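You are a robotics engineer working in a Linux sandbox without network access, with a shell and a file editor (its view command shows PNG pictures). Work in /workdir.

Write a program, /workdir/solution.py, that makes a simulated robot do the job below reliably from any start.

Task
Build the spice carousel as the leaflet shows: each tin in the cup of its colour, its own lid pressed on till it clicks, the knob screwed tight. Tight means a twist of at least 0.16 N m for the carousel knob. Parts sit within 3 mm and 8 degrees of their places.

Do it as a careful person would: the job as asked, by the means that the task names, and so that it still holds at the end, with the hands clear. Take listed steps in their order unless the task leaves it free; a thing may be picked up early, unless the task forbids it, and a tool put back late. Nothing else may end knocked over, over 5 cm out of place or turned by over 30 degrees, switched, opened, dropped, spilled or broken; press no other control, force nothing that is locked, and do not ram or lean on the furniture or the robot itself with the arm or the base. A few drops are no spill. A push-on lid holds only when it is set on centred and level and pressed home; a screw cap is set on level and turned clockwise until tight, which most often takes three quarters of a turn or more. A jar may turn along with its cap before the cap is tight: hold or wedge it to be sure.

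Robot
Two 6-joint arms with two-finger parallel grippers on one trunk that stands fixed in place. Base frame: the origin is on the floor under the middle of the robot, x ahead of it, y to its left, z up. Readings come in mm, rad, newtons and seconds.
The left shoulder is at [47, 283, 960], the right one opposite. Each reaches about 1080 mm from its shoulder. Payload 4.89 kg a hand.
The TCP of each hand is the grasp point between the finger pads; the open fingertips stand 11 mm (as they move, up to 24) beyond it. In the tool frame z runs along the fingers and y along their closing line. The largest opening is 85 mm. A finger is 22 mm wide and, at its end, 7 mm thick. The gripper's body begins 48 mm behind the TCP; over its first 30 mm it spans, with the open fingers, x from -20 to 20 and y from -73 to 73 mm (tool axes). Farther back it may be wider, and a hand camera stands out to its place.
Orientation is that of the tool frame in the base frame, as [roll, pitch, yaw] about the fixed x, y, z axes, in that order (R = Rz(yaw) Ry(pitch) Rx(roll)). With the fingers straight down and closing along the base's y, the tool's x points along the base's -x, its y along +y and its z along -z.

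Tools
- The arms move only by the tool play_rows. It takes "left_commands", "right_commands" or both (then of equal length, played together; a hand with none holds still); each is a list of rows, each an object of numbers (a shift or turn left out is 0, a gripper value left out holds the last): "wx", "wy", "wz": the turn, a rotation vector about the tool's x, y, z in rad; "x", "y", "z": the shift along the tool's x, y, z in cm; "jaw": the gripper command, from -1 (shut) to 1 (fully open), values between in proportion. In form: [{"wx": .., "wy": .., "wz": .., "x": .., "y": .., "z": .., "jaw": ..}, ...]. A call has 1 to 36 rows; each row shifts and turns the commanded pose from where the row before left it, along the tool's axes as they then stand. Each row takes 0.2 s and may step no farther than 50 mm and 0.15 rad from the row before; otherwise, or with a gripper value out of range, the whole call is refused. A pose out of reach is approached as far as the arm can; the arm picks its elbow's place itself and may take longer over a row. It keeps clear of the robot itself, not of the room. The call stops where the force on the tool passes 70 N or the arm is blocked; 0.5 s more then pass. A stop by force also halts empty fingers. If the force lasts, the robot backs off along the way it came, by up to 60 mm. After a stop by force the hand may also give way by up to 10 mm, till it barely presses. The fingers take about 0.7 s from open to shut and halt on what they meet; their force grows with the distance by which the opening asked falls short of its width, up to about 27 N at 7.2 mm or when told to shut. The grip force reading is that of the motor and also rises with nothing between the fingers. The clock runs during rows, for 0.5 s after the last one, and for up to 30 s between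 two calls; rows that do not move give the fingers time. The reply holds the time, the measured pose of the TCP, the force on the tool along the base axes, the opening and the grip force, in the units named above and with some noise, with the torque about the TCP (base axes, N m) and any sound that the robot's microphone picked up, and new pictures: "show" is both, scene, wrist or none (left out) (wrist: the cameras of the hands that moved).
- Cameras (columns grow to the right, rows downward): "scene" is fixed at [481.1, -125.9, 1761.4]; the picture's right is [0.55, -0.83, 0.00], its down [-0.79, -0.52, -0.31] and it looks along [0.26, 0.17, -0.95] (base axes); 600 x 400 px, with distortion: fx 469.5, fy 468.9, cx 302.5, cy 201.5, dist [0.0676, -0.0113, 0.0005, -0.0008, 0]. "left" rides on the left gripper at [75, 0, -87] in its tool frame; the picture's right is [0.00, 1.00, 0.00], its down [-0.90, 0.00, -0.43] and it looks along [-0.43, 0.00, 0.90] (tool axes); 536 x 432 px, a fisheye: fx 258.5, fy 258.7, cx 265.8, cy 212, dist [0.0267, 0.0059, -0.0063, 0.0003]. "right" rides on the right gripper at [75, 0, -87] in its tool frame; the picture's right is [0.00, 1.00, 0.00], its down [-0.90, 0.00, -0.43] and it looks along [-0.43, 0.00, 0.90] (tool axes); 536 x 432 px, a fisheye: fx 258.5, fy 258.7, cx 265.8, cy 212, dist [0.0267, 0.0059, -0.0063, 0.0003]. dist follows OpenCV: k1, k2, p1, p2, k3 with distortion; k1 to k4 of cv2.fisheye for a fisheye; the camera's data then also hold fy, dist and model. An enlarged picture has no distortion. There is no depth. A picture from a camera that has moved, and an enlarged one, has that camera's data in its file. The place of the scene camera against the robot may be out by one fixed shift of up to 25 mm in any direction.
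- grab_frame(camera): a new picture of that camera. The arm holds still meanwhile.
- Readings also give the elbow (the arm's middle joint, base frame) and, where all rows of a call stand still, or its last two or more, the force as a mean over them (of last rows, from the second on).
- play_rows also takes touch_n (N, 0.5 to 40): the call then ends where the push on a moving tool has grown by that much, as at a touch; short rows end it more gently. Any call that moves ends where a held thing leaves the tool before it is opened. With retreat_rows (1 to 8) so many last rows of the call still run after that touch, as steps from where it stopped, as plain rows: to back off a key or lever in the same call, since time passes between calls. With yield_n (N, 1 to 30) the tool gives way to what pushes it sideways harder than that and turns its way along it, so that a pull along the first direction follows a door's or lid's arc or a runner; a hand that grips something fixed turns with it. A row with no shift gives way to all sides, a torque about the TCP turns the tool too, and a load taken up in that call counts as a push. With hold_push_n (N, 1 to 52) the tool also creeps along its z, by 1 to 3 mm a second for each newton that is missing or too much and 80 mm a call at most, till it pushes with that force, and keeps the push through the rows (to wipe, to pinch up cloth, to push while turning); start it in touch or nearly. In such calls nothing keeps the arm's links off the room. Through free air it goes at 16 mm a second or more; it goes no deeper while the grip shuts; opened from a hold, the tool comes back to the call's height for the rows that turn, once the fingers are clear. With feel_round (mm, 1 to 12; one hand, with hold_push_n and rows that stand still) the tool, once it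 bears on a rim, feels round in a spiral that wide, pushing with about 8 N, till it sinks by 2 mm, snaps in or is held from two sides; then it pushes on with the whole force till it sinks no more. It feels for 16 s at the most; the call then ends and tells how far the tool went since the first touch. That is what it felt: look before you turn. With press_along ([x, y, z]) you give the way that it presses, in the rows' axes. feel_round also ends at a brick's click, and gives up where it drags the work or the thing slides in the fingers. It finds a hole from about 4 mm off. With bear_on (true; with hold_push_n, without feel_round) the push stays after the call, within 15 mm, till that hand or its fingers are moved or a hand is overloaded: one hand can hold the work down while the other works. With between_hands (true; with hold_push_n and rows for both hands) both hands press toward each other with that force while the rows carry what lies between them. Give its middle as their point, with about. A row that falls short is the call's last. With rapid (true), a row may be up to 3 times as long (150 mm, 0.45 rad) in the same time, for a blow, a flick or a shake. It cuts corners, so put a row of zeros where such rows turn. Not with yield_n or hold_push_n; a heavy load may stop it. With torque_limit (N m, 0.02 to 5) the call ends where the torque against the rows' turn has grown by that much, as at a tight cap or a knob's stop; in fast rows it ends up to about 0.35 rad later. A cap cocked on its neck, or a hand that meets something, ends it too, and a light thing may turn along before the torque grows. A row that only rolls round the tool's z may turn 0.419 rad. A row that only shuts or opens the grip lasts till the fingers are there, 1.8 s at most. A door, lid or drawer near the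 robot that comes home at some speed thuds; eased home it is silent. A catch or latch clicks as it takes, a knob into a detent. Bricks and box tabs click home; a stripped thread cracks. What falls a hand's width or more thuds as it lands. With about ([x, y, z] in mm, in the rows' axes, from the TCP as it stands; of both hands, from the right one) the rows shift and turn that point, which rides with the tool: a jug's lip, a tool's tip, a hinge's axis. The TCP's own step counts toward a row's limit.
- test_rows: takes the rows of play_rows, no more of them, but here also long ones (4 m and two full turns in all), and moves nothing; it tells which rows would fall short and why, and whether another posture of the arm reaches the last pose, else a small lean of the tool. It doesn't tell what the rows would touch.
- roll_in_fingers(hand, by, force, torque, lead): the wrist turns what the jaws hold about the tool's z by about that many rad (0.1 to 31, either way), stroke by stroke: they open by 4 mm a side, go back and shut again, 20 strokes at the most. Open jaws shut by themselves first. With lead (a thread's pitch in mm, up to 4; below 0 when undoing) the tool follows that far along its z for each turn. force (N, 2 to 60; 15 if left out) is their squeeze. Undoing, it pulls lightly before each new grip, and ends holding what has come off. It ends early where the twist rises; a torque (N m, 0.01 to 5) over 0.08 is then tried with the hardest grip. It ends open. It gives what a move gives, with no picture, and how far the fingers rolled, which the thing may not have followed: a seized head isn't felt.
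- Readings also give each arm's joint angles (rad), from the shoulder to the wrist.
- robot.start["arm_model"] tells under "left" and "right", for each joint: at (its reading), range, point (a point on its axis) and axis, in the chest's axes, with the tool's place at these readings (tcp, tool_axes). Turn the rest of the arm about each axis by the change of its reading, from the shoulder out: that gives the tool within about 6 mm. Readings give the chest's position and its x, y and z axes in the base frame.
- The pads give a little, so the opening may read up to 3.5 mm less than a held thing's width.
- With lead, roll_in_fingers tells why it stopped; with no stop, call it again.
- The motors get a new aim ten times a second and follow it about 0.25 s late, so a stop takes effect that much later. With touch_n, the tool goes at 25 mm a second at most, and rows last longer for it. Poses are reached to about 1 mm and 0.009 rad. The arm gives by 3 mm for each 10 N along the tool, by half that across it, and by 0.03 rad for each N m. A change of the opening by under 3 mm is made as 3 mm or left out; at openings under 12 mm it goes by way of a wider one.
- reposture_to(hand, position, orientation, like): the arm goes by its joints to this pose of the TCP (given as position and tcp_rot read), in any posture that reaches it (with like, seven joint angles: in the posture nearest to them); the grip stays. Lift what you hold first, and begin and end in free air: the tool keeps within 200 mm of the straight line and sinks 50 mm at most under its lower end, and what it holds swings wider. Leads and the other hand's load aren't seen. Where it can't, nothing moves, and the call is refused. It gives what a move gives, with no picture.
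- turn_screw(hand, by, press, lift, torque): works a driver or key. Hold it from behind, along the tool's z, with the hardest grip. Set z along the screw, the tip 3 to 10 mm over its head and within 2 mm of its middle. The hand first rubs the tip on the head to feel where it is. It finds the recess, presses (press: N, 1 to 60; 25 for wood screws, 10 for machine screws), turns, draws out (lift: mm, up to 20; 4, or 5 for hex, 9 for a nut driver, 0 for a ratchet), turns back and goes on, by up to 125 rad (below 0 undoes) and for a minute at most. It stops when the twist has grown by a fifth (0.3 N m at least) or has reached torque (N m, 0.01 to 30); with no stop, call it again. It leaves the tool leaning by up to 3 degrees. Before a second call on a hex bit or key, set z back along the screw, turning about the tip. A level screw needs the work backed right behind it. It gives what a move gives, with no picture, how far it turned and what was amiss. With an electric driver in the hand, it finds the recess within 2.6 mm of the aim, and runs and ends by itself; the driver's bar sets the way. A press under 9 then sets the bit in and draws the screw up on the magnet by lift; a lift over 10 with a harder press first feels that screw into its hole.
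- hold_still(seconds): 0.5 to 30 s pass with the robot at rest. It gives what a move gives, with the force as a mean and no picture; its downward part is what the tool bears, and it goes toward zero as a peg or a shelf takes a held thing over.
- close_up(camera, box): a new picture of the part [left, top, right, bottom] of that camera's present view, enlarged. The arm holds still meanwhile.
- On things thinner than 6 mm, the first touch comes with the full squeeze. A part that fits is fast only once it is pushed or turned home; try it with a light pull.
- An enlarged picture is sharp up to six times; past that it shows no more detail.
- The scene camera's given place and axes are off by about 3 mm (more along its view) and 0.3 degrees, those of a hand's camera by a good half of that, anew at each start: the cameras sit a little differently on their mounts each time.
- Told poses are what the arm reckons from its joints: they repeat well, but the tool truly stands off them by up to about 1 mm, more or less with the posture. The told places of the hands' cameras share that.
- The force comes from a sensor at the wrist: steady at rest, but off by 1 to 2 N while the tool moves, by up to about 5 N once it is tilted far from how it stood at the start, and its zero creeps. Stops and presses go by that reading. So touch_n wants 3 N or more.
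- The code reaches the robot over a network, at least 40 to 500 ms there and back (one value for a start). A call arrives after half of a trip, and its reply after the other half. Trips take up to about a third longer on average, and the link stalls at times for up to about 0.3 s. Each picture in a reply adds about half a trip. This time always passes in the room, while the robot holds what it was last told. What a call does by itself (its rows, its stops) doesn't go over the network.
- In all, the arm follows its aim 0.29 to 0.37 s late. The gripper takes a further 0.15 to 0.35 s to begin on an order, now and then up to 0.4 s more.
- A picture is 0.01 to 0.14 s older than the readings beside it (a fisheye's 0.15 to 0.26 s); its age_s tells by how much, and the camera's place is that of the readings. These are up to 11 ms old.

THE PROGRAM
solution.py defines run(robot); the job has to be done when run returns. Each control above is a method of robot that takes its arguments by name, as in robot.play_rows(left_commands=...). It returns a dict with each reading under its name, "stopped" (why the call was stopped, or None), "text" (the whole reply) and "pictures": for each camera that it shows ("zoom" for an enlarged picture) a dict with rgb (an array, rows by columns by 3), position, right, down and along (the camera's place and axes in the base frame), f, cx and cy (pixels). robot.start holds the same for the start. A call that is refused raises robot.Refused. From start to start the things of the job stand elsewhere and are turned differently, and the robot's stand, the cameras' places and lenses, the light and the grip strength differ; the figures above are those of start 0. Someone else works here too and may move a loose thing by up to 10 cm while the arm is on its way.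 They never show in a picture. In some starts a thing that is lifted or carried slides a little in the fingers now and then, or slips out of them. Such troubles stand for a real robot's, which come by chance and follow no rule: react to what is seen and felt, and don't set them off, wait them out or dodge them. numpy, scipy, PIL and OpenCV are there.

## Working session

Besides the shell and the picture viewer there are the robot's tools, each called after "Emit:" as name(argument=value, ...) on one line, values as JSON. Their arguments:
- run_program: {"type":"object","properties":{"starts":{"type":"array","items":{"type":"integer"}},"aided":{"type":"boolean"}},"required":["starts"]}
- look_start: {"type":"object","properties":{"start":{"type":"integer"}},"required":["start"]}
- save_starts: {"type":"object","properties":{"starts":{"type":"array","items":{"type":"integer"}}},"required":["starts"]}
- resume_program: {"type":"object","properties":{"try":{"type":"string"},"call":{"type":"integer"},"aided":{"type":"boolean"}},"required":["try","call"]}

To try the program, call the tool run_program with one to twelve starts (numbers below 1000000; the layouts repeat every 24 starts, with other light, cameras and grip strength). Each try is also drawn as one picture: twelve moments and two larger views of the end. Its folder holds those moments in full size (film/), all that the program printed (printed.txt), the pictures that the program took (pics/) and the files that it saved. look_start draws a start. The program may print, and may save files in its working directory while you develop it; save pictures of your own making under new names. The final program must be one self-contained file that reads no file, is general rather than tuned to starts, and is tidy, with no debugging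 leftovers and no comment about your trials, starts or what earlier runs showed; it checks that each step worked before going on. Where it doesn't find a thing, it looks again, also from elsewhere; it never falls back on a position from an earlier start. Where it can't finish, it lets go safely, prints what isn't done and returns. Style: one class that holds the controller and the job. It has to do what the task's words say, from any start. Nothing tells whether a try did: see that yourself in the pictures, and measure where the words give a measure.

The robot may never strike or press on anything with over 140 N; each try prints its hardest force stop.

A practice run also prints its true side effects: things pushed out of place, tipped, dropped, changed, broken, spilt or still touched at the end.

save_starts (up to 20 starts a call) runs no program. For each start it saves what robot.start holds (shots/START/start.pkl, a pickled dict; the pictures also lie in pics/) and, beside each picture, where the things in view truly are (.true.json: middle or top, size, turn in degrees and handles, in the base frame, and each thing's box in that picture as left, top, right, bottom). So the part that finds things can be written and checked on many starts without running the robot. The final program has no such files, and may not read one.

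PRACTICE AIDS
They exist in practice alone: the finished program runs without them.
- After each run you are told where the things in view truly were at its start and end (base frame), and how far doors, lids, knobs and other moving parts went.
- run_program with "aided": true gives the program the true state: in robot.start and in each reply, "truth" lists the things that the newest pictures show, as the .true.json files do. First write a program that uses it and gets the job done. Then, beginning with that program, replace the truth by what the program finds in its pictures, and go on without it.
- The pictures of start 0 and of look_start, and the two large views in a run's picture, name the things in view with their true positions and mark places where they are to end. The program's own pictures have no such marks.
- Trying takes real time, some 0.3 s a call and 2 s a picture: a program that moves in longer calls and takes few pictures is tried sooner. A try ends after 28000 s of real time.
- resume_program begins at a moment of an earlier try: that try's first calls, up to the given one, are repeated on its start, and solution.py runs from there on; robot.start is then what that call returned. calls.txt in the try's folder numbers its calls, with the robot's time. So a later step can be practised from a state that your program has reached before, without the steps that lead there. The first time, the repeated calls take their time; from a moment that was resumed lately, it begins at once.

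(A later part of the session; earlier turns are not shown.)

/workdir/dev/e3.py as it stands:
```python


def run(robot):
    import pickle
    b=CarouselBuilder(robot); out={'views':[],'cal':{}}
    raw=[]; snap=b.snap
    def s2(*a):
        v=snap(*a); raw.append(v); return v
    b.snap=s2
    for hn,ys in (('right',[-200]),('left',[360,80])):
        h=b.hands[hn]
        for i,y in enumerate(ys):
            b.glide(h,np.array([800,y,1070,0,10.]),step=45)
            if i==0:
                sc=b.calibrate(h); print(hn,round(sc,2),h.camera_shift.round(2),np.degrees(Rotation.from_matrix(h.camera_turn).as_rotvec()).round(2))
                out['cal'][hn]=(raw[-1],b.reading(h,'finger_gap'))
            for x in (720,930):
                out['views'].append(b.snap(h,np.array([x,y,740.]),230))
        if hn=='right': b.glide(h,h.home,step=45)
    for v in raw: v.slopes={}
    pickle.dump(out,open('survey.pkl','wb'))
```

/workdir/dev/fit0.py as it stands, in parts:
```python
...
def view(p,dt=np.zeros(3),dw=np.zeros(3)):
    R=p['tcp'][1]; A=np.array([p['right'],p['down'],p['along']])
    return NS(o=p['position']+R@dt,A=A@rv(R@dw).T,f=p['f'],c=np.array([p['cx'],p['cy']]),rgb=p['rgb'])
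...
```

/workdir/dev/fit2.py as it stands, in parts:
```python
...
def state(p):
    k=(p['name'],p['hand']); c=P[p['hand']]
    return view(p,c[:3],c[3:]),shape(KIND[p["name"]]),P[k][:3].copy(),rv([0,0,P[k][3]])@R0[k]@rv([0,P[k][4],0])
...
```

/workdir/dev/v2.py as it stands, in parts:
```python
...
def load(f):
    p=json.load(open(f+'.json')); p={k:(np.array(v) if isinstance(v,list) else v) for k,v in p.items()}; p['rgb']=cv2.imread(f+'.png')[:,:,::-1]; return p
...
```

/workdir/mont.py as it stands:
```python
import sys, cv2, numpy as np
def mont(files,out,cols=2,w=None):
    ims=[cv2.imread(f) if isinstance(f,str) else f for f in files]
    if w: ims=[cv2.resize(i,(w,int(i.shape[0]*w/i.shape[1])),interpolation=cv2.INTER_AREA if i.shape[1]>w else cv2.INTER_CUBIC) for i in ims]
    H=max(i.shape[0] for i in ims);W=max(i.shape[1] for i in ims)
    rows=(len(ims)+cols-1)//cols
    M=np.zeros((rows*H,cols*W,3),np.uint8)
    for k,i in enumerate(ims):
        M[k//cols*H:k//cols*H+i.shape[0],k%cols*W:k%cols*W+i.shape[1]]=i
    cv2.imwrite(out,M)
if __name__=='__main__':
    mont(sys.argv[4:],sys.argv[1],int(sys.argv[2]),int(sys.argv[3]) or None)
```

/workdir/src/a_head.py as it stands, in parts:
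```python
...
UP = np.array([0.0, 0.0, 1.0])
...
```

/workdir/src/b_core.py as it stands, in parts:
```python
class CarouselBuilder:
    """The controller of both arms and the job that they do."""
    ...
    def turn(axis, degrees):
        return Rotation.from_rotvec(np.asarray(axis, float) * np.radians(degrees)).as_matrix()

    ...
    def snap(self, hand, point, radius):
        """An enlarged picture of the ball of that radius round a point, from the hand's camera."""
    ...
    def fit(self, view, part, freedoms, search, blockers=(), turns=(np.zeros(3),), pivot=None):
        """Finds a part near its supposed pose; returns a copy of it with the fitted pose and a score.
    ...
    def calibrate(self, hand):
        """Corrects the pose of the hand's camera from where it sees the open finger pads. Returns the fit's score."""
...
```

Emit:
run_program(starts=[0,3,7,8])

```text
start 0: the program crashed; ended at 3 s after 2 calls; force stops 0; side effects: none; picture: runs/006_start0/film.png
truly, at the start (base frame, mm): carousel foot middle [836.0, 12.0, 816.0], turned -63.0 degrees; thrust washer middle [767.0, -80.0, 744.0], turned 124.0 degrees; spacer tube middle [587.0, -71.0, 765.0], turned -125.0 degrees; herb deck middle [864.0, -204.0, 755.0], turned -139.0 degrees; thyme tin middle [782.0, 363.0, 764.0], turned -147.0 degrees; sage tin middle [625.0, 6.0, 766.0], turned -45.0 degrees; basil tin middle [681.0, -73.0, 766.0], turned -126.0 degrees; spice deck middle [867.0, 238.0, 755.0], turned -70.0 degrees; chili tin middle [721.0, 154.0, 764.0], turned 87.0 degrees; annatto tin middle [676.0, 403.0, 764.0], turned 84.0 degrees; mustard tin middle [696.0, -203.0, 766.0], turned 144.0 degrees; green tin lid middle [645.0, 126.0, 746.0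], turned -141.0 degrees; red tin lid middle [654.0, 289.0, 746.0], turned -61.0 degrees; orange tin lid middle [585.0, 172.0, 746.0], turned -133.0 degrees; carousel knob middle [628.0, -140.0, 754.0], turned -107.0 degrees; thumb nut middle [665.0, 490.0, 751.0], turned -91.0 degrees
truly, at the end (base frame, mm): carousel foot middle [836.0, 12.0, 816.0], turned -63.0 degrees; thrust washer middle [767.0, -80.0, 744.0], turned 124.0 degrees; spacer tube middle [587.0, -71.0, 765.0], turned -125.0 degrees; herb deck middle [864.0, -204.0, 755.0], turned -139.0 degrees; thyme tin middle [782.0, 363.0, 764.0], turned -147.0 degrees; sage tin middle [625.0, 6.0, 766.0], turned -45.0 degrees; basil tin middle [681.0, -73.0, 766.0], turned -126.0 degrees; spice deck middle [867.0, 238.0, 755.0], turned -70.0 degrees; chili tin middle [721.0, 154.0, 764.0], turned 87.0 degrees; annatto tin middle [676.0, 403.0, 764.0], turned 84.0 degrees; mustard tin middle [696.0, -203.0, 766.0], turned 144.0 degrees; green tin lid middle [645.0, 126.0, 746.0], turned -141.0 degrees; red tin lid middle [654.0, 289.0, 746.0], turned -61.0 degrees; orange tin lid middle [585.0, 172.0, 746.0], turned -133.0 degrees; carousel knob middle [628.0, -140.0, 754.0], turned -107.0 degrees; thumb nut middle [665.0, 490.0, 751.0], turned -91.0 degrees
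solution.py:335: RuntimeWarning: divide by zero encountered in scalar divide
  offset, weight = self.nearest_edges(view, pixels, normals, max(reach / pixel, 1.5))
Traceback (most recent call last):
  File "solution.py", line 413, in run
    sc=b.calibrate(h); print(hn,round(sc,2),h.camera_shift.round(2),np.degrees(Rotation.from_matrix(h.camera_turn).as_rotvec()).round(2))
  File "solution.py", line 394, in calibrate
    pads = self.align(view, lambda body: (local, directions), pads, np.diag([3, 3, 3, 0.008, 0.008, 0.008]),
  File "solution.py", line 335, in align
    offset, weight = self.nearest_edges(view, pixels, normals, max(reach / pixel, 1.5))
                     ~~~~~~~~~~~~~~~~~~^^^^^^^^^^^^^^^^^^^^^^^^^^^^^^^^^^^^^^^^^^^^^^^^
  File "solution.py", line 238, in nearest_edges
    steps = np.arange(-np.ceil(reach) - 0.5, np.ceil(reach) + 0.6, 0.5)
ValueError: Maximum allowed size exceeded

start 3: the program crashed; ended at 3 s after 2 calls; force stops 0; side effects: none; picture: runs/006_start3/film.png
truly, at the start (base frame, mm): carousel foot middle [903.0, 93.0, 816.0], turned -91.0 degrees; thrust washer middle [718.0, -51.0, 744.0], turned -44.0 degrees; spacer tube middle [694.0, -94.0, 765.0], turned -139.0 degrees; herb deck middle [930.0, -113.0, 755.0], turned -76.0 degrees; thyme tin middle [703.0, 221.0, 764.0], turned -63.0 degrees; sage tin middle [770.0, -180.0, 766.0], turned -99.0 degrees; basil tin middle [777.0, 17.0, 766.0], turned 13.0 degrees; spice deck middle [917.0, 307.0, 755.0], turned -61.0 degrees; chili tin middle [716.0, 61.0, 764.0], turned -35.0 degrees; annatto tin middle [750.0, 342.0, 764.0], turned 37.0 degrees; mustard tin middle [799.0, -87.0, 766.0], turned -76.0 degrees; green tin lid middle [670.0, 140.0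, 746.0], turned 89.0 degrees; red tin lid middle [698.0, 434.0, 746.0], turned -41.0 degrees; orange tin lid middle [796.0, 243.0, 746.0], turned -130.0 degrees; carousel knob middle [697.0, -154.0, 754.0], turned 47.0 degrees; thumb nut middle [735.0, 561.0, 751.0], turned -91.0 degrees
truly, at the end (base frame, mm): carousel foot middle [903.0, 93.0, 816.0], turned -91.0 degrees; thrust washer middle [718.0, -51.0, 744.0], turned -44.0 degrees; spacer tube middle [694.0, -94.0, 765.0], turned -139.0 degrees; herb deck middle [930.0, -113.0, 755.0], turned -76.0 degrees; thyme tin middle [703.0, 221.0, 764.0], turned -63.0 degrees; sage tin middle [770.0, -180.0, 766.0], turned -99.0 degrees; basil tin middle [777.0, 17.0, 766.0], turned 13.0 degrees; spice deck middle [917.0, 307.0, 755.0], turned -61.0 degrees; chili tin middle [716.0, 61.0, 764.0], turned -35.0 degrees; annatto tin middle [750.0, 342.0, 764.0], turned 37.0 degrees; mustard tin middle [799.0, -87.0, 766.0], turned -76.0 degrees; green tin lid middle [670.0, 140.0, 746.0], turned 89.0 degrees; red tin lid middle [698.0, 434.0, 746.0], turned -41.0 degrees; orange tin lid middle [796.0, 243.0, 746.0], turned -130.0 degrees; carousel knob middle [697.0, -154.0, 754.0], turned 47.0 degrees; thumb nut middle [735.0, 561.0, 751.0], turned -91.0 degrees
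solution.py:335: RuntimeWarning: divide by zero encountered in scalar divide
  offset, weight = self.nearest_edges(view, pixels, normals, max(reach / pixel, 1.5))
Traceback (most recent call last):
  File "solution.py", line 413, in run
    sc=b.calibrate(h); print(hn,round(sc,2),h.camera_shift.round(2),np.degrees(Rotation.from_matrix(h.camera_turn).as_rotvec()).round(2))
  File "solution.py", line 394, in calibrate
    pads = self.align(view, lambda body: (local, directions), pads, np.diag([3, 3, 3, 0.008, 0.008, 0.008]),
  File "solution.py", line 335, in align
    offset, weight = self.nearest_edges(view, pixels, normals, max(reach / pixel, 1.5))
                     ~~~~~~~~~~~~~~~~~~^^^^^^^^^^^^^^^^^^^^^^^^^^^^^^^^^^^^^^^^^^^^^^^^
  File "solution.py", line 238, in nearest_edges
    steps = np.arange(-np.ceil(reach) - 0.5, np.ceil(reach) + 0.6, 0.5)
ValueError: Maximum allowed size exceeded

start 7: the program crashed; ended at 2 s after 2 calls; force stops 0; side effects: none; picture: runs/006_start7/film.png
truly, at the start (base frame, mm): carousel foot middle [868.0, -13.0, 816.0], turned -91.0 degrees; thrust washer middle [714.0, -121.0, 744.0], turned -50.0 degrees; spacer tube middle [663.0, 231.0, 765.0], turned -62.0 degrees; herb deck middle [895.0, -219.0, 755.0], turned -76.0 degrees; thyme tin middle [761.0, 358.0, 764.0], turned 115.0 degrees; sage tin middle [740.0, -272.0, 766.0], turned -28.0 degrees; basil tin middle [676.0, -51.0, 766.0], turned -60.0 degrees; spice deck middle [827.0, 187.0, 755.0], turned -62.0 degrees; chili tin middle [633.0, 38.0, 764.0], turned 6.0 degrees; annatto tin middle [726.0, 273.0, 764.0], turned -168.0 degrees; mustard tin middle [788.0, -131.0, 766.0], turned 126.0 degrees; green tin lid middle [696.0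, 81.0, 746.0], turned -121.0 degrees; red tin lid middle [672.0, 392.0, 746.0], turned -117.0 degrees; orange tin lid middle [729.0, 15.0, 746.0], turned 44.0 degrees; carousel knob middle [682.0, -332.0, 754.0], turned 163.0 degrees; thumb nut middle [700.0, 454.0, 751.0], turned -91.0 degrees
truly, at the end (base frame, mm): carousel foot middle [868.0, -13.0, 816.0], turned -91.0 degrees; thrust washer middle [714.0, -121.0, 744.0], turned -50.0 degrees; spacer tube middle [663.0, 231.0, 765.0], turned -62.0 degrees; herb deck middle [895.0, -219.0, 755.0], turned -76.0 degrees; thyme tin middle [761.0, 358.0, 764.0], turned 115.0 degrees; sage tin middle [740.0, -272.0, 766.0], turned -28.0 degrees; basil tin middle [676.0, -51.0, 766.0], turned -60.0 degrees; spice deck middle [827.0, 187.0, 755.0], turned -62.0 degrees; chili tin middle [633.0, 38.0, 764.0], turned 6.0 degrees; annatto tin middle [726.0, 273.0, 764.0], turned -168.0 degrees; mustard tin middle [788.0, -131.0, 766.0], turned 126.0 degrees; green tin lid middle [696.0, 81.0, 746.0], turned -121.0 degrees; red tin lid middle [672.0, 392.0, 746.0], turned -117.0 degrees; orange tin lid middle [729.0, 15.0, 746.0], turned 44.0 degrees; carousel knob middle [682.0, -332.0, 754.0], turned 163.0 degrees; thumb nut middle [700.0, 454.0, 751.0], turned -91.0 degrees
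solution.py:335: RuntimeWarning: divide by zero encountered in scalar divide
  offset, weight = self.nearest_edges(view, pixels, normals, max(reach / pixel, 1.5))
Traceback (most recent call last):
  File "solution.py", line 413, in run
    sc=b.calibrate(h); print(hn,round(sc,2),h.camera_shift.round(2),np.degrees(Rotation.from_matrix(h.camera_turn).as_rotvec()).round(2))
  File "solution.py", line 394, in calibrate
    pads = self.align(view, lambda body: (local, directions), pads, np.diag([3, 3, 3, 0.008, 0.008, 0.008]),
  File "solution.py", line 335, in align
    offset, weight = self.nearest_edges(view, pixels, normals, max(reach / pixel, 1.5))
                     ~~~~~~~~~~~~~~~~~~^^^^^^^^^^^^^^^^^^^^^^^^^^^^^^^^^^^^^^^^^^^^^^^^
  File "solution.py", line 238, in nearest_edges
    steps = np.arange(-np.ceil(reach) - 0.5, np.ceil(reach) + 0.6, 0.5)
ValueError: Maximum allowed size exceeded

start 8: the program crashed; ended at 2 s after 2 calls; force stops 0; side effects: none; picture: runs/006_start8/film.png
truly, at the start (base frame, mm): carousel foot middle [868.0, -13.0, 816.0], turned -91.0 degrees; thrust washer middle [653.0, -53.0, 744.0], turned 124.0 degrees; spacer tube middle [694.0, -91.0, 765.0], turned 88.0 degrees; herb deck middle [895.0, -219.0, 755.0], turned -76.0 degrees; thyme tin middle [726.0, 158.0, 764.0], turned -149.0 degrees; sage tin middle [737.0, -326.0, 766.0], turned -120.0 degrees; basil tin middle [721.0, -180.0, 766.0], turned 3.0 degrees; spice deck middle [889.0, 217.0, 755.0], turned -82.0 degrees; chili tin middle [791.0, 114.0, 764.0], turned -170.0 degrees; annatto tin middle [733.0, 294.0, 764.0], turned -169.0 degrees; mustard tin middle [676.0, -282.0, 766.0], turned 118.0 degrees; green tin lid middle [735.0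, 55.0, 746.0], turned -137.0 degrees; red tin lid middle [654.0, 132.0, 746.0], turned -123.0 degrees; orange tin lid middle [643.0, 248.0, 746.0], turned -169.0 degrees; carousel knob middle [633.0, -205.0, 754.0], turned 140.0 degrees; thumb nut middle [700.0, 454.0, 751.0], turned -91.0 degrees
truly, at the end (base frame, mm): carousel foot middle [868.0, -13.0, 816.0], turned -91.0 degrees; thrust washer middle [653.0, -53.0, 744.0], turned 124.0 degrees; spacer tube middle [694.0, -91.0, 765.0], turned 88.0 degrees; herb deck middle [895.0, -219.0, 755.0], turned -76.0 degrees; thyme tin middle [726.0, 158.0, 764.0], turned -149.0 degrees; sage tin middle [737.0, -326.0, 766.0], turned -120.0 degrees; basil tin middle [721.0, -180.0, 766.0], turned 3.0 degrees; spice deck middle [889.0, 217.0, 755.0], turned -82.0 degrees; chili tin middle [791.0, 114.0, 764.0], turned -170.0 degrees; annatto tin middle [733.0, 294.0, 764.0], turned -169.0 degrees; mustard tin middle [676.0, -282.0, 766.0], turned 118.0 degrees; green tin lid middle [735.0, 55.0, 746.0], turned -137.0 degrees; red tin lid middle [654.0, 132.0, 746.0], turned -123.0 degrees; orange tin lid middle [643.0, 248.0, 746.0], turned -169.0 degrees; carousel knob middle [633.0, -205.0, 754.0], turned 140.0 degrees; thumb nut middle [700.0, 454.0, 751.0], turned -91.0 degrees
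solution.py:335: RuntimeWarning: divide by zero encountered in scalar divide
  offset, weight = self.nearest_edges(view, pixels, normals, max(reach / pixel, 1.5))
Traceback (most recent call last):
  File "solution.py", line 413, in run
    sc=b.calibrate(h); print(hn,round(sc,2),h.camera_shift.round(2),np.degrees(Rotation.from_matrix(h.camera_turn).as_rotvec()).round(2))
  File "solution.py", line 394, in calibrate
    pads = self.align(view, lambda body: (local, directions), pads, np.diag([3, 3, 3, 0.008, 0.008, 0.008]),
  File "solution.py", line 335, in align
    offset, weight = self.nearest_edges(view, pixels, normals, max(reach / pixel, 1.5))
                     ~~~~~~~~~~~~~~~~~~^^^^^^^^^^^^^^^^^^^^^^^^^^^^^^^^^^^^^^^^^^^^^^^^
  File "solution.py", line 238, in nearest_edges
    steps = np.arange(-np.ceil(reach) - 0.5, np.ceil(reach) + 0.6, 0.5)
ValueError: Maximum allowed size exceeded
```

```bash
cd /workdir; python3 - <<'EOF'
s=open('src/b_core.py').read()
s=s.replace("""np.diag([3, 3, 3, 0.008, 0.008, 0.008]),
                          view.origin, [0.9""","""np.diag([3, 3, 3, 0.006, 0.006, 0.006]),
                          position, [0.9""")
open('src/b_core.py','w').write(s)
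EOF
cat src/a_head.py src/b_core.py dev/e3.py > solution.py
cat > dev/t1.py <<'EOF'
import sys; sys.path[:0]=['dev','.']
from solution import *
import pickle,time
pics=pickle.load(open('runs/005_start0/pics.pkl','rb'))
class Fake:
    start=pickle.load(open('shots/0/start.pkl','rb'))
    def close_up(s,camera,box): return {'pictures':{'zoom':s.p}}
f=Fake(); b=CarouselBuilder(f)
def setp(p):
    f.p=p; b.state[p['hand']+'_position']=p['tcp'][0]; b.state[p['hand']+'_tcp_rot']=Rotation.from_matrix(p['tcp'][1]).as_euler('xyz'); return b.hands[p['hand']]
for i in (0,29):
    h=setp(pics[i]); t=time.time(); sc=b.calibrate(h); print(h.name,sc,h.camera_shift.round(2),np.degrees(Rotation.from_matrix(h.camera_turn).as_rotvec()).round(2),time.time()-t)
KIND={'basil tin':'closed tin','thrust washer':'washer','herb deck':'deck','spice deck':'deck','spacer tube':'spacer','carousel foot':'foot','chili tin':'open tin','green tin lid':'lid'}
for p in pics:
    if p['name'] not in KIND or (p['name']=='carousel foot' and p['f']>1500): continue
    h=setp(p); v=b.snap(h,p['true'],40); k=KIND[p['name']]; t=time.time()
    part=SimpleNamespace(kind=k,pos=p['true']+[4,-5,0.],rot=b.turn(UP,{'herb deck':7,'spice deck':23}.get(p['name'],0)))
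    q=b.fit(v,part,np.diag([5,5,1.5,0,0,.05*(k=='deck')]),10)
    print(p['name'],(q.pos-p['true']).round(2),round(q.score,2),q.edge_count,round(time.time()-t,2))
EOF
python3 dev/t1.py
```

```text
right 0.8962823835447626 [-1.48  1.26  2.98] [ 0.11 -0.17 -0.15] 0.3403618335723877
left 0.9001470906787646 [-0.25  2.29 -1.64] [-0.06  0.05 -0.05] 0.15587544441223145
basil tin [-0.26  1.01  0.34] 0.92 166 0.06
basil tin [-0.2   0.49  0.69] 0.89 149 0.06
basil tin [-0.71  1.02  0.69] 0.94 150 0.06
basil tin [0.22 0.61 0.27] 0.94 186 0.06
thrust washer [0.48 1.37 0.72] 0.94 108 0.06
thrust washer [ 0.23  0.11 -0.06] 0.97 106 0.06
thrust washer [-0.29  1.57  0.25] 0.97 107 0.06
thrust washer [0.52 1.11 0.75] 0.9 108 0.06
herb deck [-0.27  1.28  0.46] 0.76 983 0.08
herb deck [-0.1   0.78  0.22] 0.79 967 0.07
herb deck [-0.39  1.66  0.27] 0.79 972 0.07
herb deck [0.15 1.   0.63] 0.72 959 0.07
spacer tube [-0.    0.8  -0.14] 0.85 125 0.06
spacer tube [-0.17 -0.28 -0.65] 0.8 124 0.06
spacer tube [-0.84  1.49 -0.51] 0.92 124 0.06
spacer tube [-0.35  1.07  0.8 ] 0.85 121 0.06
carousel foot [0.31 1.55 0.67] 0.64 453 0.06
carousel foot [-0.06  0.78  0.51] 0.64 483 0.06
carousel foot [-0.32  1.68  0.22] 0.64 475 0.06
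carousel foot [0.32 1.3  0.94] 0.64 432 0.06
chili tin [-0.44 -0.05  0.59] 0.89 267 0.07
chili tin [-0.87  0.9   0.49] 0.89 262 0.06
chili tin [ 0.61  0.11 -0.04] 0.9 264 0.06
chili tin [-0.33 -0.38  0.34] 0.95 279 0.06
green tin lid [-0.73  0.16  0.11] 0.92 109 0.05
green tin lid [-1.49  0.91 -0.3 ] 0.94 106 0.05
green tin lid [ 0.48  2.19 -3.47] 0.9 107 0.05
green tin lid [-1.03 -0.07 -0.23] 0.95 114 0.05
spice deck [-0.44 -0.02 -0.15] 0.78 975 0.07
spice deck [-0.83  0.93 -0.52] 0.83 975 0.07
spice deck [ 0.7   0.16 -0.41] 0.82 972 0.07
spice deck [-0.42 -0.54 -1.04] 0.93 953 0.07
carousel foot [ 0.23  0.5  -0.51] 0.57 458 0.06
carousel foot [-0.35  0.64 -0.32] 0.6 485 0.06
carousel foot [ 0.91  0.42 -0.3 ] 0.56 482 0.06
carousel foot [-0.22 -0.04 -0.59] 0.62 432 0.05
```

Emit:
run_program(starts=[0,2,3,5,6,7,8,9], aided=true)

```text
start 0: the program ran to its end; ended at 15 s after 12 calls; force stops 0; side effects: none; picture: runs/007_start0/film.png
truly, at the start (base frame, mm): carousel foot middle [836.0, 12.0, 816.0], turned -63.0 degrees; thrust washer middle [767.0, -80.0, 744.0], turned 124.0 degrees; spacer tube middle [587.0, -71.0, 765.0], turned -125.0 degrees; herb deck middle [864.0, -204.0, 755.0], turned -139.0 degrees; thyme tin middle [782.0, 363.0, 764.0], turned -147.0 degrees; sage tin middle [625.0, 6.0, 766.0], turned -45.0 degrees; basil tin middle [681.0, -73.0, 766.0], turned -126.0 degrees; spice deck middle [867.0, 238.0, 755.0], turned -70.0 degrees; chili tin middle [721.0, 154.0, 764.0], turned 87.0 degrees; annatto tin middle [676.0, 403.0, 764.0], turned 84.0 degrees; mustard tin middle [696.0, -203.0, 766.0], turned 144.0 degrees; green tin lid middle [645.0, 126.0, 746.0], turned -141.0 degrees; red tin lid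 middle [654.0, 289.0, 746.0], turned -61.0 degrees; orange tin lid middle [585.0, 172.0, 746.0], turned -133.0 degrees; carousel knob middle [628.0, -140.0, 754.0], turned -107.0 degrees; thumb nut middle [665.0, 490.0, 751.0], turned -91.0 degrees
truly, at the end (base frame, mm): carousel foot middle [836.0, 12.0, 816.0], turned -63.0 degrees; thrust washer middle [767.0, -80.0, 744.0], turned 124.0 degrees; spacer tube middle [587.0, -71.0, 765.0], turned -125.0 degrees; herb deck middle [864.0, -204.0, 755.0], turned -139.0 degrees; thyme tin middle [782.0, 363.0, 764.0], turned -147.0 degrees; sage tin middle [625.0, 6.0, 766.0], turned -45.0 degrees; basil tin middle [681.0, -73.0, 766.0], turned -126.0 degrees; spice deck middle [867.0, 238.0, 755.0], turned -70.0 degrees; chili tin middle [721.0, 154.0, 764.0], turned 87.0 degrees; annatto tin middle [676.0, 403.0, 764.0], turned 84.0 degrees; mustard tin middle [696.0, -203.0, 766.0], turned 144.0 degrees; green tin lid middle [645.0, 126.0, 746.0], turned -141.0 degrees; red tin lid middle [654.0, 289.0, 746.0], turned -61.0 degrees; orange tin lid middle [585.0, 172.0, 746.0], turned -133.0 degrees; carousel knob middle [628.0, -140.0, 754.0], turned -107.0 degrees; leaflet middle [1081.0, 18.0, 873.0], turned -91.0 degrees
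right 0.87 [-1.14  1.24  2.73] [ 0.02 -0.21 -0.12]
left 0.94 [-0.27  2.28 -1.58] [-0.15 -0.05 -0.12]

start 2: the program ran to its end; ended at 13 s after 12 calls; force stops 0; side effects: none; picture: runs/007_start2/film.png
truly, at the start (base frame, mm): carousel foot middle [894.0, 103.0, 816.0], turned -77.0 degrees; thrust washer middle [716.0, -48.0, 744.0], turned -48.0 degrees; spacer tube middle [691.0, -111.0, 765.0], turned 172.0 degrees; herb deck middle [930.0, -113.0, 755.0], turned -76.0 degrees; thyme tin middle [769.0, 432.0, 764.0], turned -94.0 degrees; sage tin middle [795.0, -186.0, 766.0], turned -63.0 degrees; basil tin middle [828.0, -12.0, 766.0], turned 139.0 degrees; spice deck middle [936.0, 297.0, 755.0], turned -76.0 degrees; chili tin middle [694.0, 161.0, 764.0], turned 41.0 degrees; annatto tin middle [838.0, 390.0, 764.0], turned -42.0 degrees; mustard tin middle [793.0, -92.0, 766.0], turned -91.0 degrees; green tin lid middle [775.0, 234.0, 746.0], turned 123.0 degrees; red tin lid middle [681.0, 511.0, 746.0], turned 48.0 degrees; orange tin lid middle [721.0, 41.0, 746.0], turned -17.0 degrees; carousel knob middle [706.0, -175.0, 754.0], turned 36.0 degrees; thumb nut middle [736.0, 560.0, 751.0], turned -91.0 degrees
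truly, at the end (base frame, mm): carousel foot middle [894.0, 103.0, 816.0], turned -77.0 degrees; thrust washer middle [716.0, -48.0, 744.0], turned -48.0 degrees; spacer tube middle [691.0, -111.0, 765.0], turned 172.0 degrees; herb deck middle [930.0, -113.0, 755.0], turned -76.0 degrees; thyme tin middle [769.0, 432.0, 764.0], turned -94.0 degrees; sage tin middle [795.0, -186.0, 766.0], turned -63.0 degrees; basil tin middle [828.0, -12.0, 766.0], turned 139.0 degrees; spice deck middle [936.0, 297.0, 755.0], turned -76.0 degrees; chili tin middle [694.0, 161.0, 764.0], turned 41.0 degrees; annatto tin middle [838.0, 390.0, 764.0], turned -42.0 degrees; mustard tin middle [793.0, -92.0, 766.0], turned -91.0 degrees; green tin lid middle [775.0, 234.0, 746.0], turned 123.0 degrees; red tin lid middle [681.0, 511.0, 746.0], turned 48.0 degrees; orange tin lid middle [721.0, 41.0, 746.0], turned -17.0 degrees; carousel knob middle [706.0, -175.0, 754.0], turned 36.0 degrees; leaflet middle [1152.0, 89.0, 873.0], turned -91.0 degrees
right 0.84 [ 1.44 -1.07 -1.45] [ 0.02 -0.12 -0.07]
left 0.94 [ 1.56 -1.09 -2.41] [-0.04  0.01  0.01]

start 3: the program ran to its end; ended at 13 s after 12 calls; force stops 0; side effects: none; picture: runs/007_start3/film.png
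truly, at the start (base frame, mm): carousel foot middle [903.0, 93.0, 816.0], turned -91.0 degrees; thrust washer middle [718.0, -51.0, 744.0], turned -44.0 degrees; spacer tube middle [694.0, -94.0, 765.0], turned -139.0 degrees; herb deck middle [930.0, -113.0, 755.0], turned -76.0 degrees; thyme tin middle [703.0, 221.0, 764.0], turned -63.0 degrees; sage tin middle [770.0, -180.0, 766.0], turned -99.0 degrees; basil tin middle [777.0, 17.0, 766.0], turned 13.0 degrees; spice deck middle [917.0, 307.0, 755.0], turned -61.0 degrees; chili tin middle [716.0, 61.0, 764.0], turned -35.0 degrees; annatto tin middle [750.0, 342.0, 764.0], turned 37.0 degrees; mustard tin middle [799.0, -87.0, 766.0], turned -76.0 degrees; green tin lid middle [670.0, 140.0, 746.0], turned 89.0 degrees; red tin lid middle [698.0, 434.0, 746.0], turned -41.0 degrees; orange tin lid middle [796.0, 243.0, 746.0], turned -130.0 degrees; carousel knob middle [697.0, -154.0, 754.0], turned 47.0 degrees; thumb nut middle [735.0, 561.0, 751.0], turned -91.0 degrees
truly, at the end (base frame, mm): carousel foot middle [903.0, 93.0, 816.0], turned -91.0 degrees; thrust washer middle [718.0, -51.0, 744.0], turned -44.0 degrees; spacer tube middle [694.0, -94.0, 765.0], turned -139.0 degrees; herb deck middle [930.0, -113.0, 755.0], turned -76.0 degrees; thyme tin middle [703.0, 221.0, 764.0], turned -63.0 degrees; sage tin middle [770.0, -180.0, 766.0], turned -99.0 degrees; basil tin middle [777.0, 17.0, 766.0], turned 13.0 degrees; spice deck middle [917.0, 307.0, 755.0], turned -61.0 degrees; chili tin middle [716.0, 61.0, 764.0], turned -35.0 degrees; annatto tin middle [750.0, 342.0, 764.0], turned 37.0 degrees; mustard tin middle [799.0, -87.0, 766.0], turned -76.0 degrees; green tin lid middle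 [670.0, 140.0, 746.0], turned 89.0 degrees; red tin lid middle [698.0, 434.0, 746.0], turned -41.0 degrees; orange tin lid middle [796.0, 243.0, 746.0], turned -130.0 degrees; carousel knob middle [697.0, -154.0, 754.0], turned 47.0 degrees; leaflet middle [1152.0, 89.0, 873.0], turned -91.0 degrees
right 0.83 [ 1.75  1.39 -1.27] [ 0.01 -0.06 -0.07]
left 0.92 [-0.14 -0.27  1.15] [-0.01  0.08 -0.01]

start 5: the program ran to its end; ended at 13 s after 12 calls; force stops 0; side effects: none; picture: runs/007_start5/film.png
truly, at the start (base frame, mm): carousel foot middle [928.0, -31.0, 816.0], turned -95.0 degrees; thrust washer middle [790.0, 15.0, 744.0], turned -160.0 degrees; spacer tube middle [737.0, -307.0, 765.0], turned -19.0 degrees; herb deck middle [943.0, -256.0, 755.0], turned 131.0 degrees; thyme tin middle [819.0, 193.0, 764.0], turned -83.0 degrees; sage tin middle [824.0, -311.0, 766.0], turned -113.0 degrees; basil tin middle [758.0, -66.0, 766.0], turned 84.0 degrees; spice deck middle [972.0, 191.0, 755.0], turned -76.0 degrees; chili tin middle [714.0, -152.0, 764.0], turned -90.0 degrees; annatto tin middle [917.0, 344.0, 764.0], turned 49.0 degrees; mustard tin middle [859.0, -156.0, 766.0], turned -31.0 degrees; green tin lid middle [848.0, 96.0, 746.0], turned 44.0 degrees; red tin lid middle [748.0, 260.0, 746.0], turned -91.0 degrees; orange tin lid middle [797.0, 361.0, 746.0], turned -174.0 degrees; carousel knob middle [767.0, -247.0, 754.0], turned 154.0 degrees
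truly, at the end (base frame, mm): carousel foot middle [928.0, -31.0, 816.0], turned -95.0 degrees; thrust washer middle [790.0, 15.0, 744.0], turned -160.0 degrees; spacer tube middle [737.0, -307.0, 765.0], turned -19.0 degrees; herb deck middle [943.0, -256.0, 755.0], turned 131.0 degrees; thyme tin middle [819.0, 193.0, 764.0], turned -83.0 degrees; sage tin middle [824.0, -311.0, 766.0], turned -113.0 degrees; basil tin middle [758.0, -66.0, 766.0], turned 84.0 degrees; spice deck middle [972.0, 191.0, 755.0], turned -76.0 degrees; chili tin middle [714.0, -152.0, 764.0], turned -90.0 degrees; annatto tin middle [917.0, 344.0, 764.0], turned 49.0 degrees; mustard tin middle [859.0, -156.0, 766.0], turned -31.0 degrees; green tin lid middle [848.0, 96.0, 746.0], turned 44.0 degrees; red tin lid middle [748.0, 260.0, 746.0], turned -91.0 degrees; orange tin lid middle [797.0, 361.0, 746.0], turned -174.0 degrees; carousel knob middle [767.0, -247.0, 754.0], turned 154.0 degrees
right 0.87 [ 1.72 -1.39 -2.48] [ 0.01 -0.11 -0.03]
left 0.93 [ 3.19 -1.55 -3.07] [ 0.11 -0.16  0.11]

start 6: the program ran to its end; ended at 13 s after 12 calls; force stops 0; side effects: none; picture: runs/007_start6/film.png
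truly, at the start (base frame, mm): carousel foot middle [880.0, -50.0, 816.0], turned -136.0 degrees; thrust washer middle [738.0, -120.0, 744.0], turned 104.0 degrees; spacer tube middle [781.0, -287.0, 765.0], turned -135.0 degrees; herb deck middle [1001.0, -183.0, 755.0], turned -76.0 degrees; thyme tin middle [899.0, 190.0, 764.0], turned 115.0 degrees; sage tin middle [861.0, -252.0, 766.0], turned 99.0 degrees; basil tin middle [832.0, 129.0, 766.0], turned -143.0 degrees; spice deck middle [1024.0, 260.0, 755.0], turned -127.0 degrees; chili tin middle [739.0, 127.0, 764.0], turned -148.0 degrees; annatto tin middle [860.0, 273.0, 764.0], turned 118.0 degrees; mustard tin middle [803.0, -163.0, 766.0], turned 138.0 degrees; green tin lid middle [785.0, 62.0, 746.0], turned -146.0 degrees; red tin lid middle [782.0, 340.0, 746.0], turned 112.0 degrees; orange tin lid middle [799.0, 209.0, 746.0], turned -66.0 degrees; carousel knob middle [736.0, -242.0, 754.0], turned -122.0 degrees; thumb nut middle [806.0, 490.0, 751.0], turned -91.0 degrees
truly, at the end (base frame, mm): carousel foot middle [880.0, -50.0, 816.0], turned -136.0 degrees; thrust washer middle [738.0, -120.0, 744.0], turned 104.0 degrees; spacer tube middle [781.0, -287.0, 765.0], turned -135.0 degrees; herb deck middle [1001.0, -183.0, 755.0], turned -76.0 degrees; thyme tin middle [899.0, 190.0, 764.0], turned 115.0 degrees; sage tin middle [861.0, -252.0, 766.0], turned 99.0 degrees; basil tin middle [832.0, 129.0, 766.0], turned -143.0 degrees; spice deck middle [1024.0, 260.0, 755.0], turned -127.0 degrees; chili tin middle [739.0, 127.0, 764.0], turned -148.0 degrees; annatto tin middle [860.0, 273.0, 764.0], turned 118.0 degrees; mustard tin middle [803.0, -163.0, 766.0], turned 138.0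 degrees; green tin lid middle [785.0, 62.0, 746.0], turned -146.0 degrees; red tin lid middle [782.0, 340.0, 746.0], turned 112.0 degrees; orange tin lid middle [799.0, 209.0, 746.0], turned -66.0 degrees; carousel knob middle [736.0, -242.0, 754.0], turned -122.0 degrees
right 0.85 [ 1.39  0.59 -1.27] [ 0.11 -0.11 -0.13]
left 0.96 [-1.56  0.73 -0.11] [ 0.12 -0.18 -0.26]

start 7: the program ran to its end; ended at 11 s after 12 calls; force stops 0; side effects: none; picture: runs/007_start7/film.png
truly, at the start (base frame, mm): carousel foot middle [868.0, -13.0, 816.0], turned -91.0 degrees; thrust washer middle [714.0, -121.0, 744.0], turned -50.0 degrees; spacer tube middle [663.0, 231.0, 765.0], turned -62.0 degrees; herb deck middle [895.0, -219.0, 755.0], turned -76.0 degrees; thyme tin middle [761.0, 358.0, 764.0], turned 115.0 degrees; sage tin middle [740.0, -272.0, 766.0], turned -28.0 degrees; basil tin middle [676.0, -51.0, 766.0], turned -60.0 degrees; spice deck middle [827.0, 187.0, 755.0], turned -62.0 degrees; chili tin middle [633.0, 38.0, 764.0], turned 6.0 degrees; annatto tin middle [726.0, 273.0, 764.0], turned -168.0 degrees; mustard tin middle [788.0, -131.0, 766.0], turned 126.0 degrees; green tin lid middle [696.0, 81.0, 746.0], turned -121.0 degrees; red tin lid middle [672.0, 392.0, 746.0], turned -117.0 degrees; orange tin lid middle [729.0, 15.0, 746.0], turned 44.0 degrees; carousel knob middle [682.0, -332.0, 754.0], turned 163.0 degrees; thumb nut middle [700.0, 454.0, 751.0], turned -91.0 degrees
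truly, at the end (base frame, mm): carousel foot middle [868.0, -13.0, 816.0], turned -91.0 degrees; thrust washer middle [714.0, -121.0, 744.0], turned -50.0 degrees; spacer tube middle [663.0, 231.0, 765.0], turned -62.0 degrees; herb deck middle [895.0, -219.0, 755.0], turned -76.0 degrees; thyme tin middle [761.0, 358.0, 764.0], turned 115.0 degrees; sage tin middle [740.0, -272.0, 766.0], turned -28.0 degrees; basil tin middle [676.0, -51.0, 766.0], turned -60.0 degrees; spice deck middle [827.0, 187.0, 755.0], turned -62.0 degrees; chili tin middle [633.0, 38.0, 764.0], turned 6.0 degrees; annatto tin middle [726.0, 273.0, 764.0], turned -168.0 degrees; mustard tin middle [788.0, -131.0, 766.0], turned 126.0 degrees; green tin lid middle [696.0, 81.0, 746.0], turned -121.0 degrees; red tin lid middle [672.0, 392.0, 746.0], turned -117.0 degrees; orange tin lid middle [729.0, 15.0, 746.0], turned 44.0 degrees; carousel knob middle [682.0, -332.0, 754.0], turned 163.0 degrees; leaflet middle [1117.0, -17.0, 873.0], turned -91.0 degrees
right 0.88 [ 0.29 -0.25 -0.73] [ 0.12 -0.05 -0.24]
left 0.95 [0.61 0.82 0.37] [ 0.05  0.02 -0.11]

start 8: the program ran to its end; ended at 12 s after 12 calls; force stops 0; side effects: none; picture: runs/007_start8/film.png
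truly, at the start (base frame, mm): carousel foot middle [868.0, -13.0, 816.0], turned -91.0 degrees; thrust washer middle [653.0, -53.0, 744.0], turned 124.0 degrees; spacer tube middle [694.0, -91.0, 765.0], turned 88.0 degrees; herb deck middle [895.0, -219.0, 755.0], turned -76.0 degrees; thyme tin middle [726.0, 158.0, 764.0], turned -149.0 degrees; sage tin middle [737.0, -326.0, 766.0], turned -120.0 degrees; basil tin middle [721.0, -180.0, 766.0], turned 3.0 degrees; spice deck middle [889.0, 217.0, 755.0], turned -82.0 degrees; chili tin middle [791.0, 114.0, 764.0], turned -170.0 degrees; annatto tin middle [733.0, 294.0, 764.0], turned -169.0 degrees; mustard tin middle [676.0, -282.0, 766.0], turned 118.0 degrees; green tin lid middle [735.0, 55.0, 746.0], turned -137.0 degrees; red tin lid middle [654.0, 132.0, 746.0], turned -123.0 degrees; orange tin lid middle [643.0, 248.0, 746.0], turned -169.0 degrees; carousel knob middle [633.0, -205.0, 754.0], turned 140.0 degrees; thumb nut middle [700.0, 454.0, 751.0], turned -91.0 degrees
truly, at the end (base frame, mm): carousel foot middle [868.0, -13.0, 816.0], turned -91.0 degrees; thrust washer middle [653.0, -53.0, 744.0], turned 124.0 degrees; spacer tube middle [694.0, -91.0, 765.0], turned 88.0 degrees; herb deck middle [895.0, -219.0, 755.0], turned -76.0 degrees; thyme tin middle [726.0, 158.0, 764.0], turned -149.0 degrees; sage tin middle [737.0, -326.0, 766.0], turned -120.0 degrees; basil tin middle [721.0, -180.0, 766.0], turned 3.0 degrees; spice deck middle [889.0, 217.0, 755.0], turned -82.0 degrees; chili tin middle [791.0, 114.0, 764.0], turned -170.0 degrees; annatto tin middle [733.0, 294.0, 764.0], turned -169.0 degrees; mustard tin middle [676.0, -282.0, 766.0], turned 118.0 degrees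; green tin lid middle [735.0, 55.0, 746.0], turned -137.0 degrees; red tin lid middle [654.0, 132.0, 746.0], turned -123.0 degrees; orange tin lid middle [643.0, 248.0, 746.0], turned -169.0 degrees; carousel knob middle [633.0, -205.0, 754.0], turned 140.0 degrees; leaflet middle [1117.0, -17.0, 873.0], turned -91.0 degrees
right 0.89 [1.32 1.3  1.33] [-0.14 -0.13  0.02]
left 0.94 [ 1.48 -1.09 -3.2 ] [ 0.07 -0.09  0.02]

start 9: the program ran to its end; ended at 12 s after 12 calls; force stops 0; side effects: none; picture: runs/007_start9/film.png
truly, at the start (base frame, mm): carousel foot middle [813.0, 106.0, 816.0], turned -93.0 degrees; thrust washer middle [670.0, 76.0, 744.0], turned -106.0 degrees; spacer tube middle [681.0, -139.0, 765.0], turned -36.0 degrees; herb deck middle [859.0, -113.0, 755.0], turned -76.0 degrees; thyme tin middle [730.0, 389.0, 764.0], turned 95.0 degrees; sage tin middle [739.0, -202.0, 766.0], turned 10.0 degrees; basil tin middle [603.0, -149.0, 766.0], turned 141.0 degrees; spice deck middle [861.0, 300.0, 755.0], turned -69.0 degrees; chili tin middle [694.0, 185.0, 764.0], turned -113.0 degrees; annatto tin middle [644.0, 249.0, 764.0], turned 75.0 degrees; mustard tin middle [700.0, -26.0, 766.0], turned 174.0 degrees; green tin lid middle [610.0, 115.0, 746.0], turned 149.0 degrees; red tin lid middle [632.0, 429.0, 746.0], turned 53.0 degrees; orange tin lid middle [611.0, 350.0, 746.0], turned -137.0 degrees; carousel knob middle [639.0, -92.0, 754.0], turned -39.0 degrees; thumb nut middle [665.0, 560.0, 751.0], turned -91.0 degrees
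truly, at the end (base frame, mm): carousel foot middle [813.0, 106.0, 816.0], turned -93.0 degrees; thrust washer middle [670.0, 76.0, 744.0], turned -106.0 degrees; spacer tube middle [681.0, -139.0, 765.0], turned -36.0 degrees; herb deck middle [859.0, -113.0, 755.0], turned -76.0 degrees; thyme tin middle [730.0, 389.0, 764.0], turned 95.0 degrees; sage tin middle [739.0, -202.0, 766.0], turned 10.0 degrees; basil tin middle [603.0, -149.0, 766.0], turned 141.0 degrees; spice deck middle [861.0, 300.0, 755.0], turned -69.0 degrees; chili tin middle [694.0, 185.0, 764.0], turned -113.0 degrees; annatto tin middle [644.0, 249.0, 764.0], turned 75.0 degrees; mustard tin middle [700.0, -26.0, 766.0], turned 174.0 degrees; green tin lid middle [610.0, 115.0, 746.0], turned 149.0 degrees; red tin lid middle [632.0, 429.0, 746.0], turned 53.0 degrees; orange tin lid middle [611.0, 350.0, 746.0], turned -137.0 degrees; carousel knob middle [639.0, -92.0, 754.0], turned -39.0 degrees; leaflet middle [1081.0, 89.0, 873.0], turned -91.0 degrees
right 0.82 [ 2.2  -0.4   2.96] [-0.04 -0.08 -0.1 ]
left 0.96 [-3.66 -0.88 -0.79] [ 0.03  0.22 -0.12]
```

```bash
cd /workdir; ls -lt --time-style=full-iso runs/007*/survey.pkl; python3 - <<'EOF'
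import pickle,glob
from mont import mont
ims=[]
for s in (0,3,6,7,8):
    d=pickle.load(open(glob.glob(f'runs/*_start{s}/survey.pkl')[-1],'rb'))
    ims+=[v.rgb[::-1,::-1,::-1].copy() for v in d['views']]
mont(ims,'pics/m1.png',6,290)
EOF
```

```text
-rw-r--r-- 1 agent agent 6904706 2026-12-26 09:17:32.971646771 +0000 runs/007_start8/survey.pkl
-rw-r--r-- 1 agent agent 6904706 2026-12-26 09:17:32.954662487 +0000 runs/007_start6/survey.pkl
-rw-r--r-- 1 agent agent 6904706 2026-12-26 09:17:31.195646696 +0000 runs/007_start7/survey.pkl
-rw-r--r-- 1 agent agent 6904706 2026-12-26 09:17:29.147646610 +0000 runs/007_start2/survey.pkl
-rw-r--r-- 1 agent agent 6904706 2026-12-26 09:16:47.659644860 +0000 runs/007_start0/survey.pkl
-rw-r--r-- 1 agent agent 6904706 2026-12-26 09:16:47.383644848 +0000 runs/007_start9/survey.pkl
-rw-r--r-- 1 agent agent 6904706 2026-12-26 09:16:46.795644823 +0000 runs/007_start3/survey.pkl
-rw-r--r-- 1 agent agent 6904706 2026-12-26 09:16:45.439644766 +0000 runs/007_start5/survey.pkl
```

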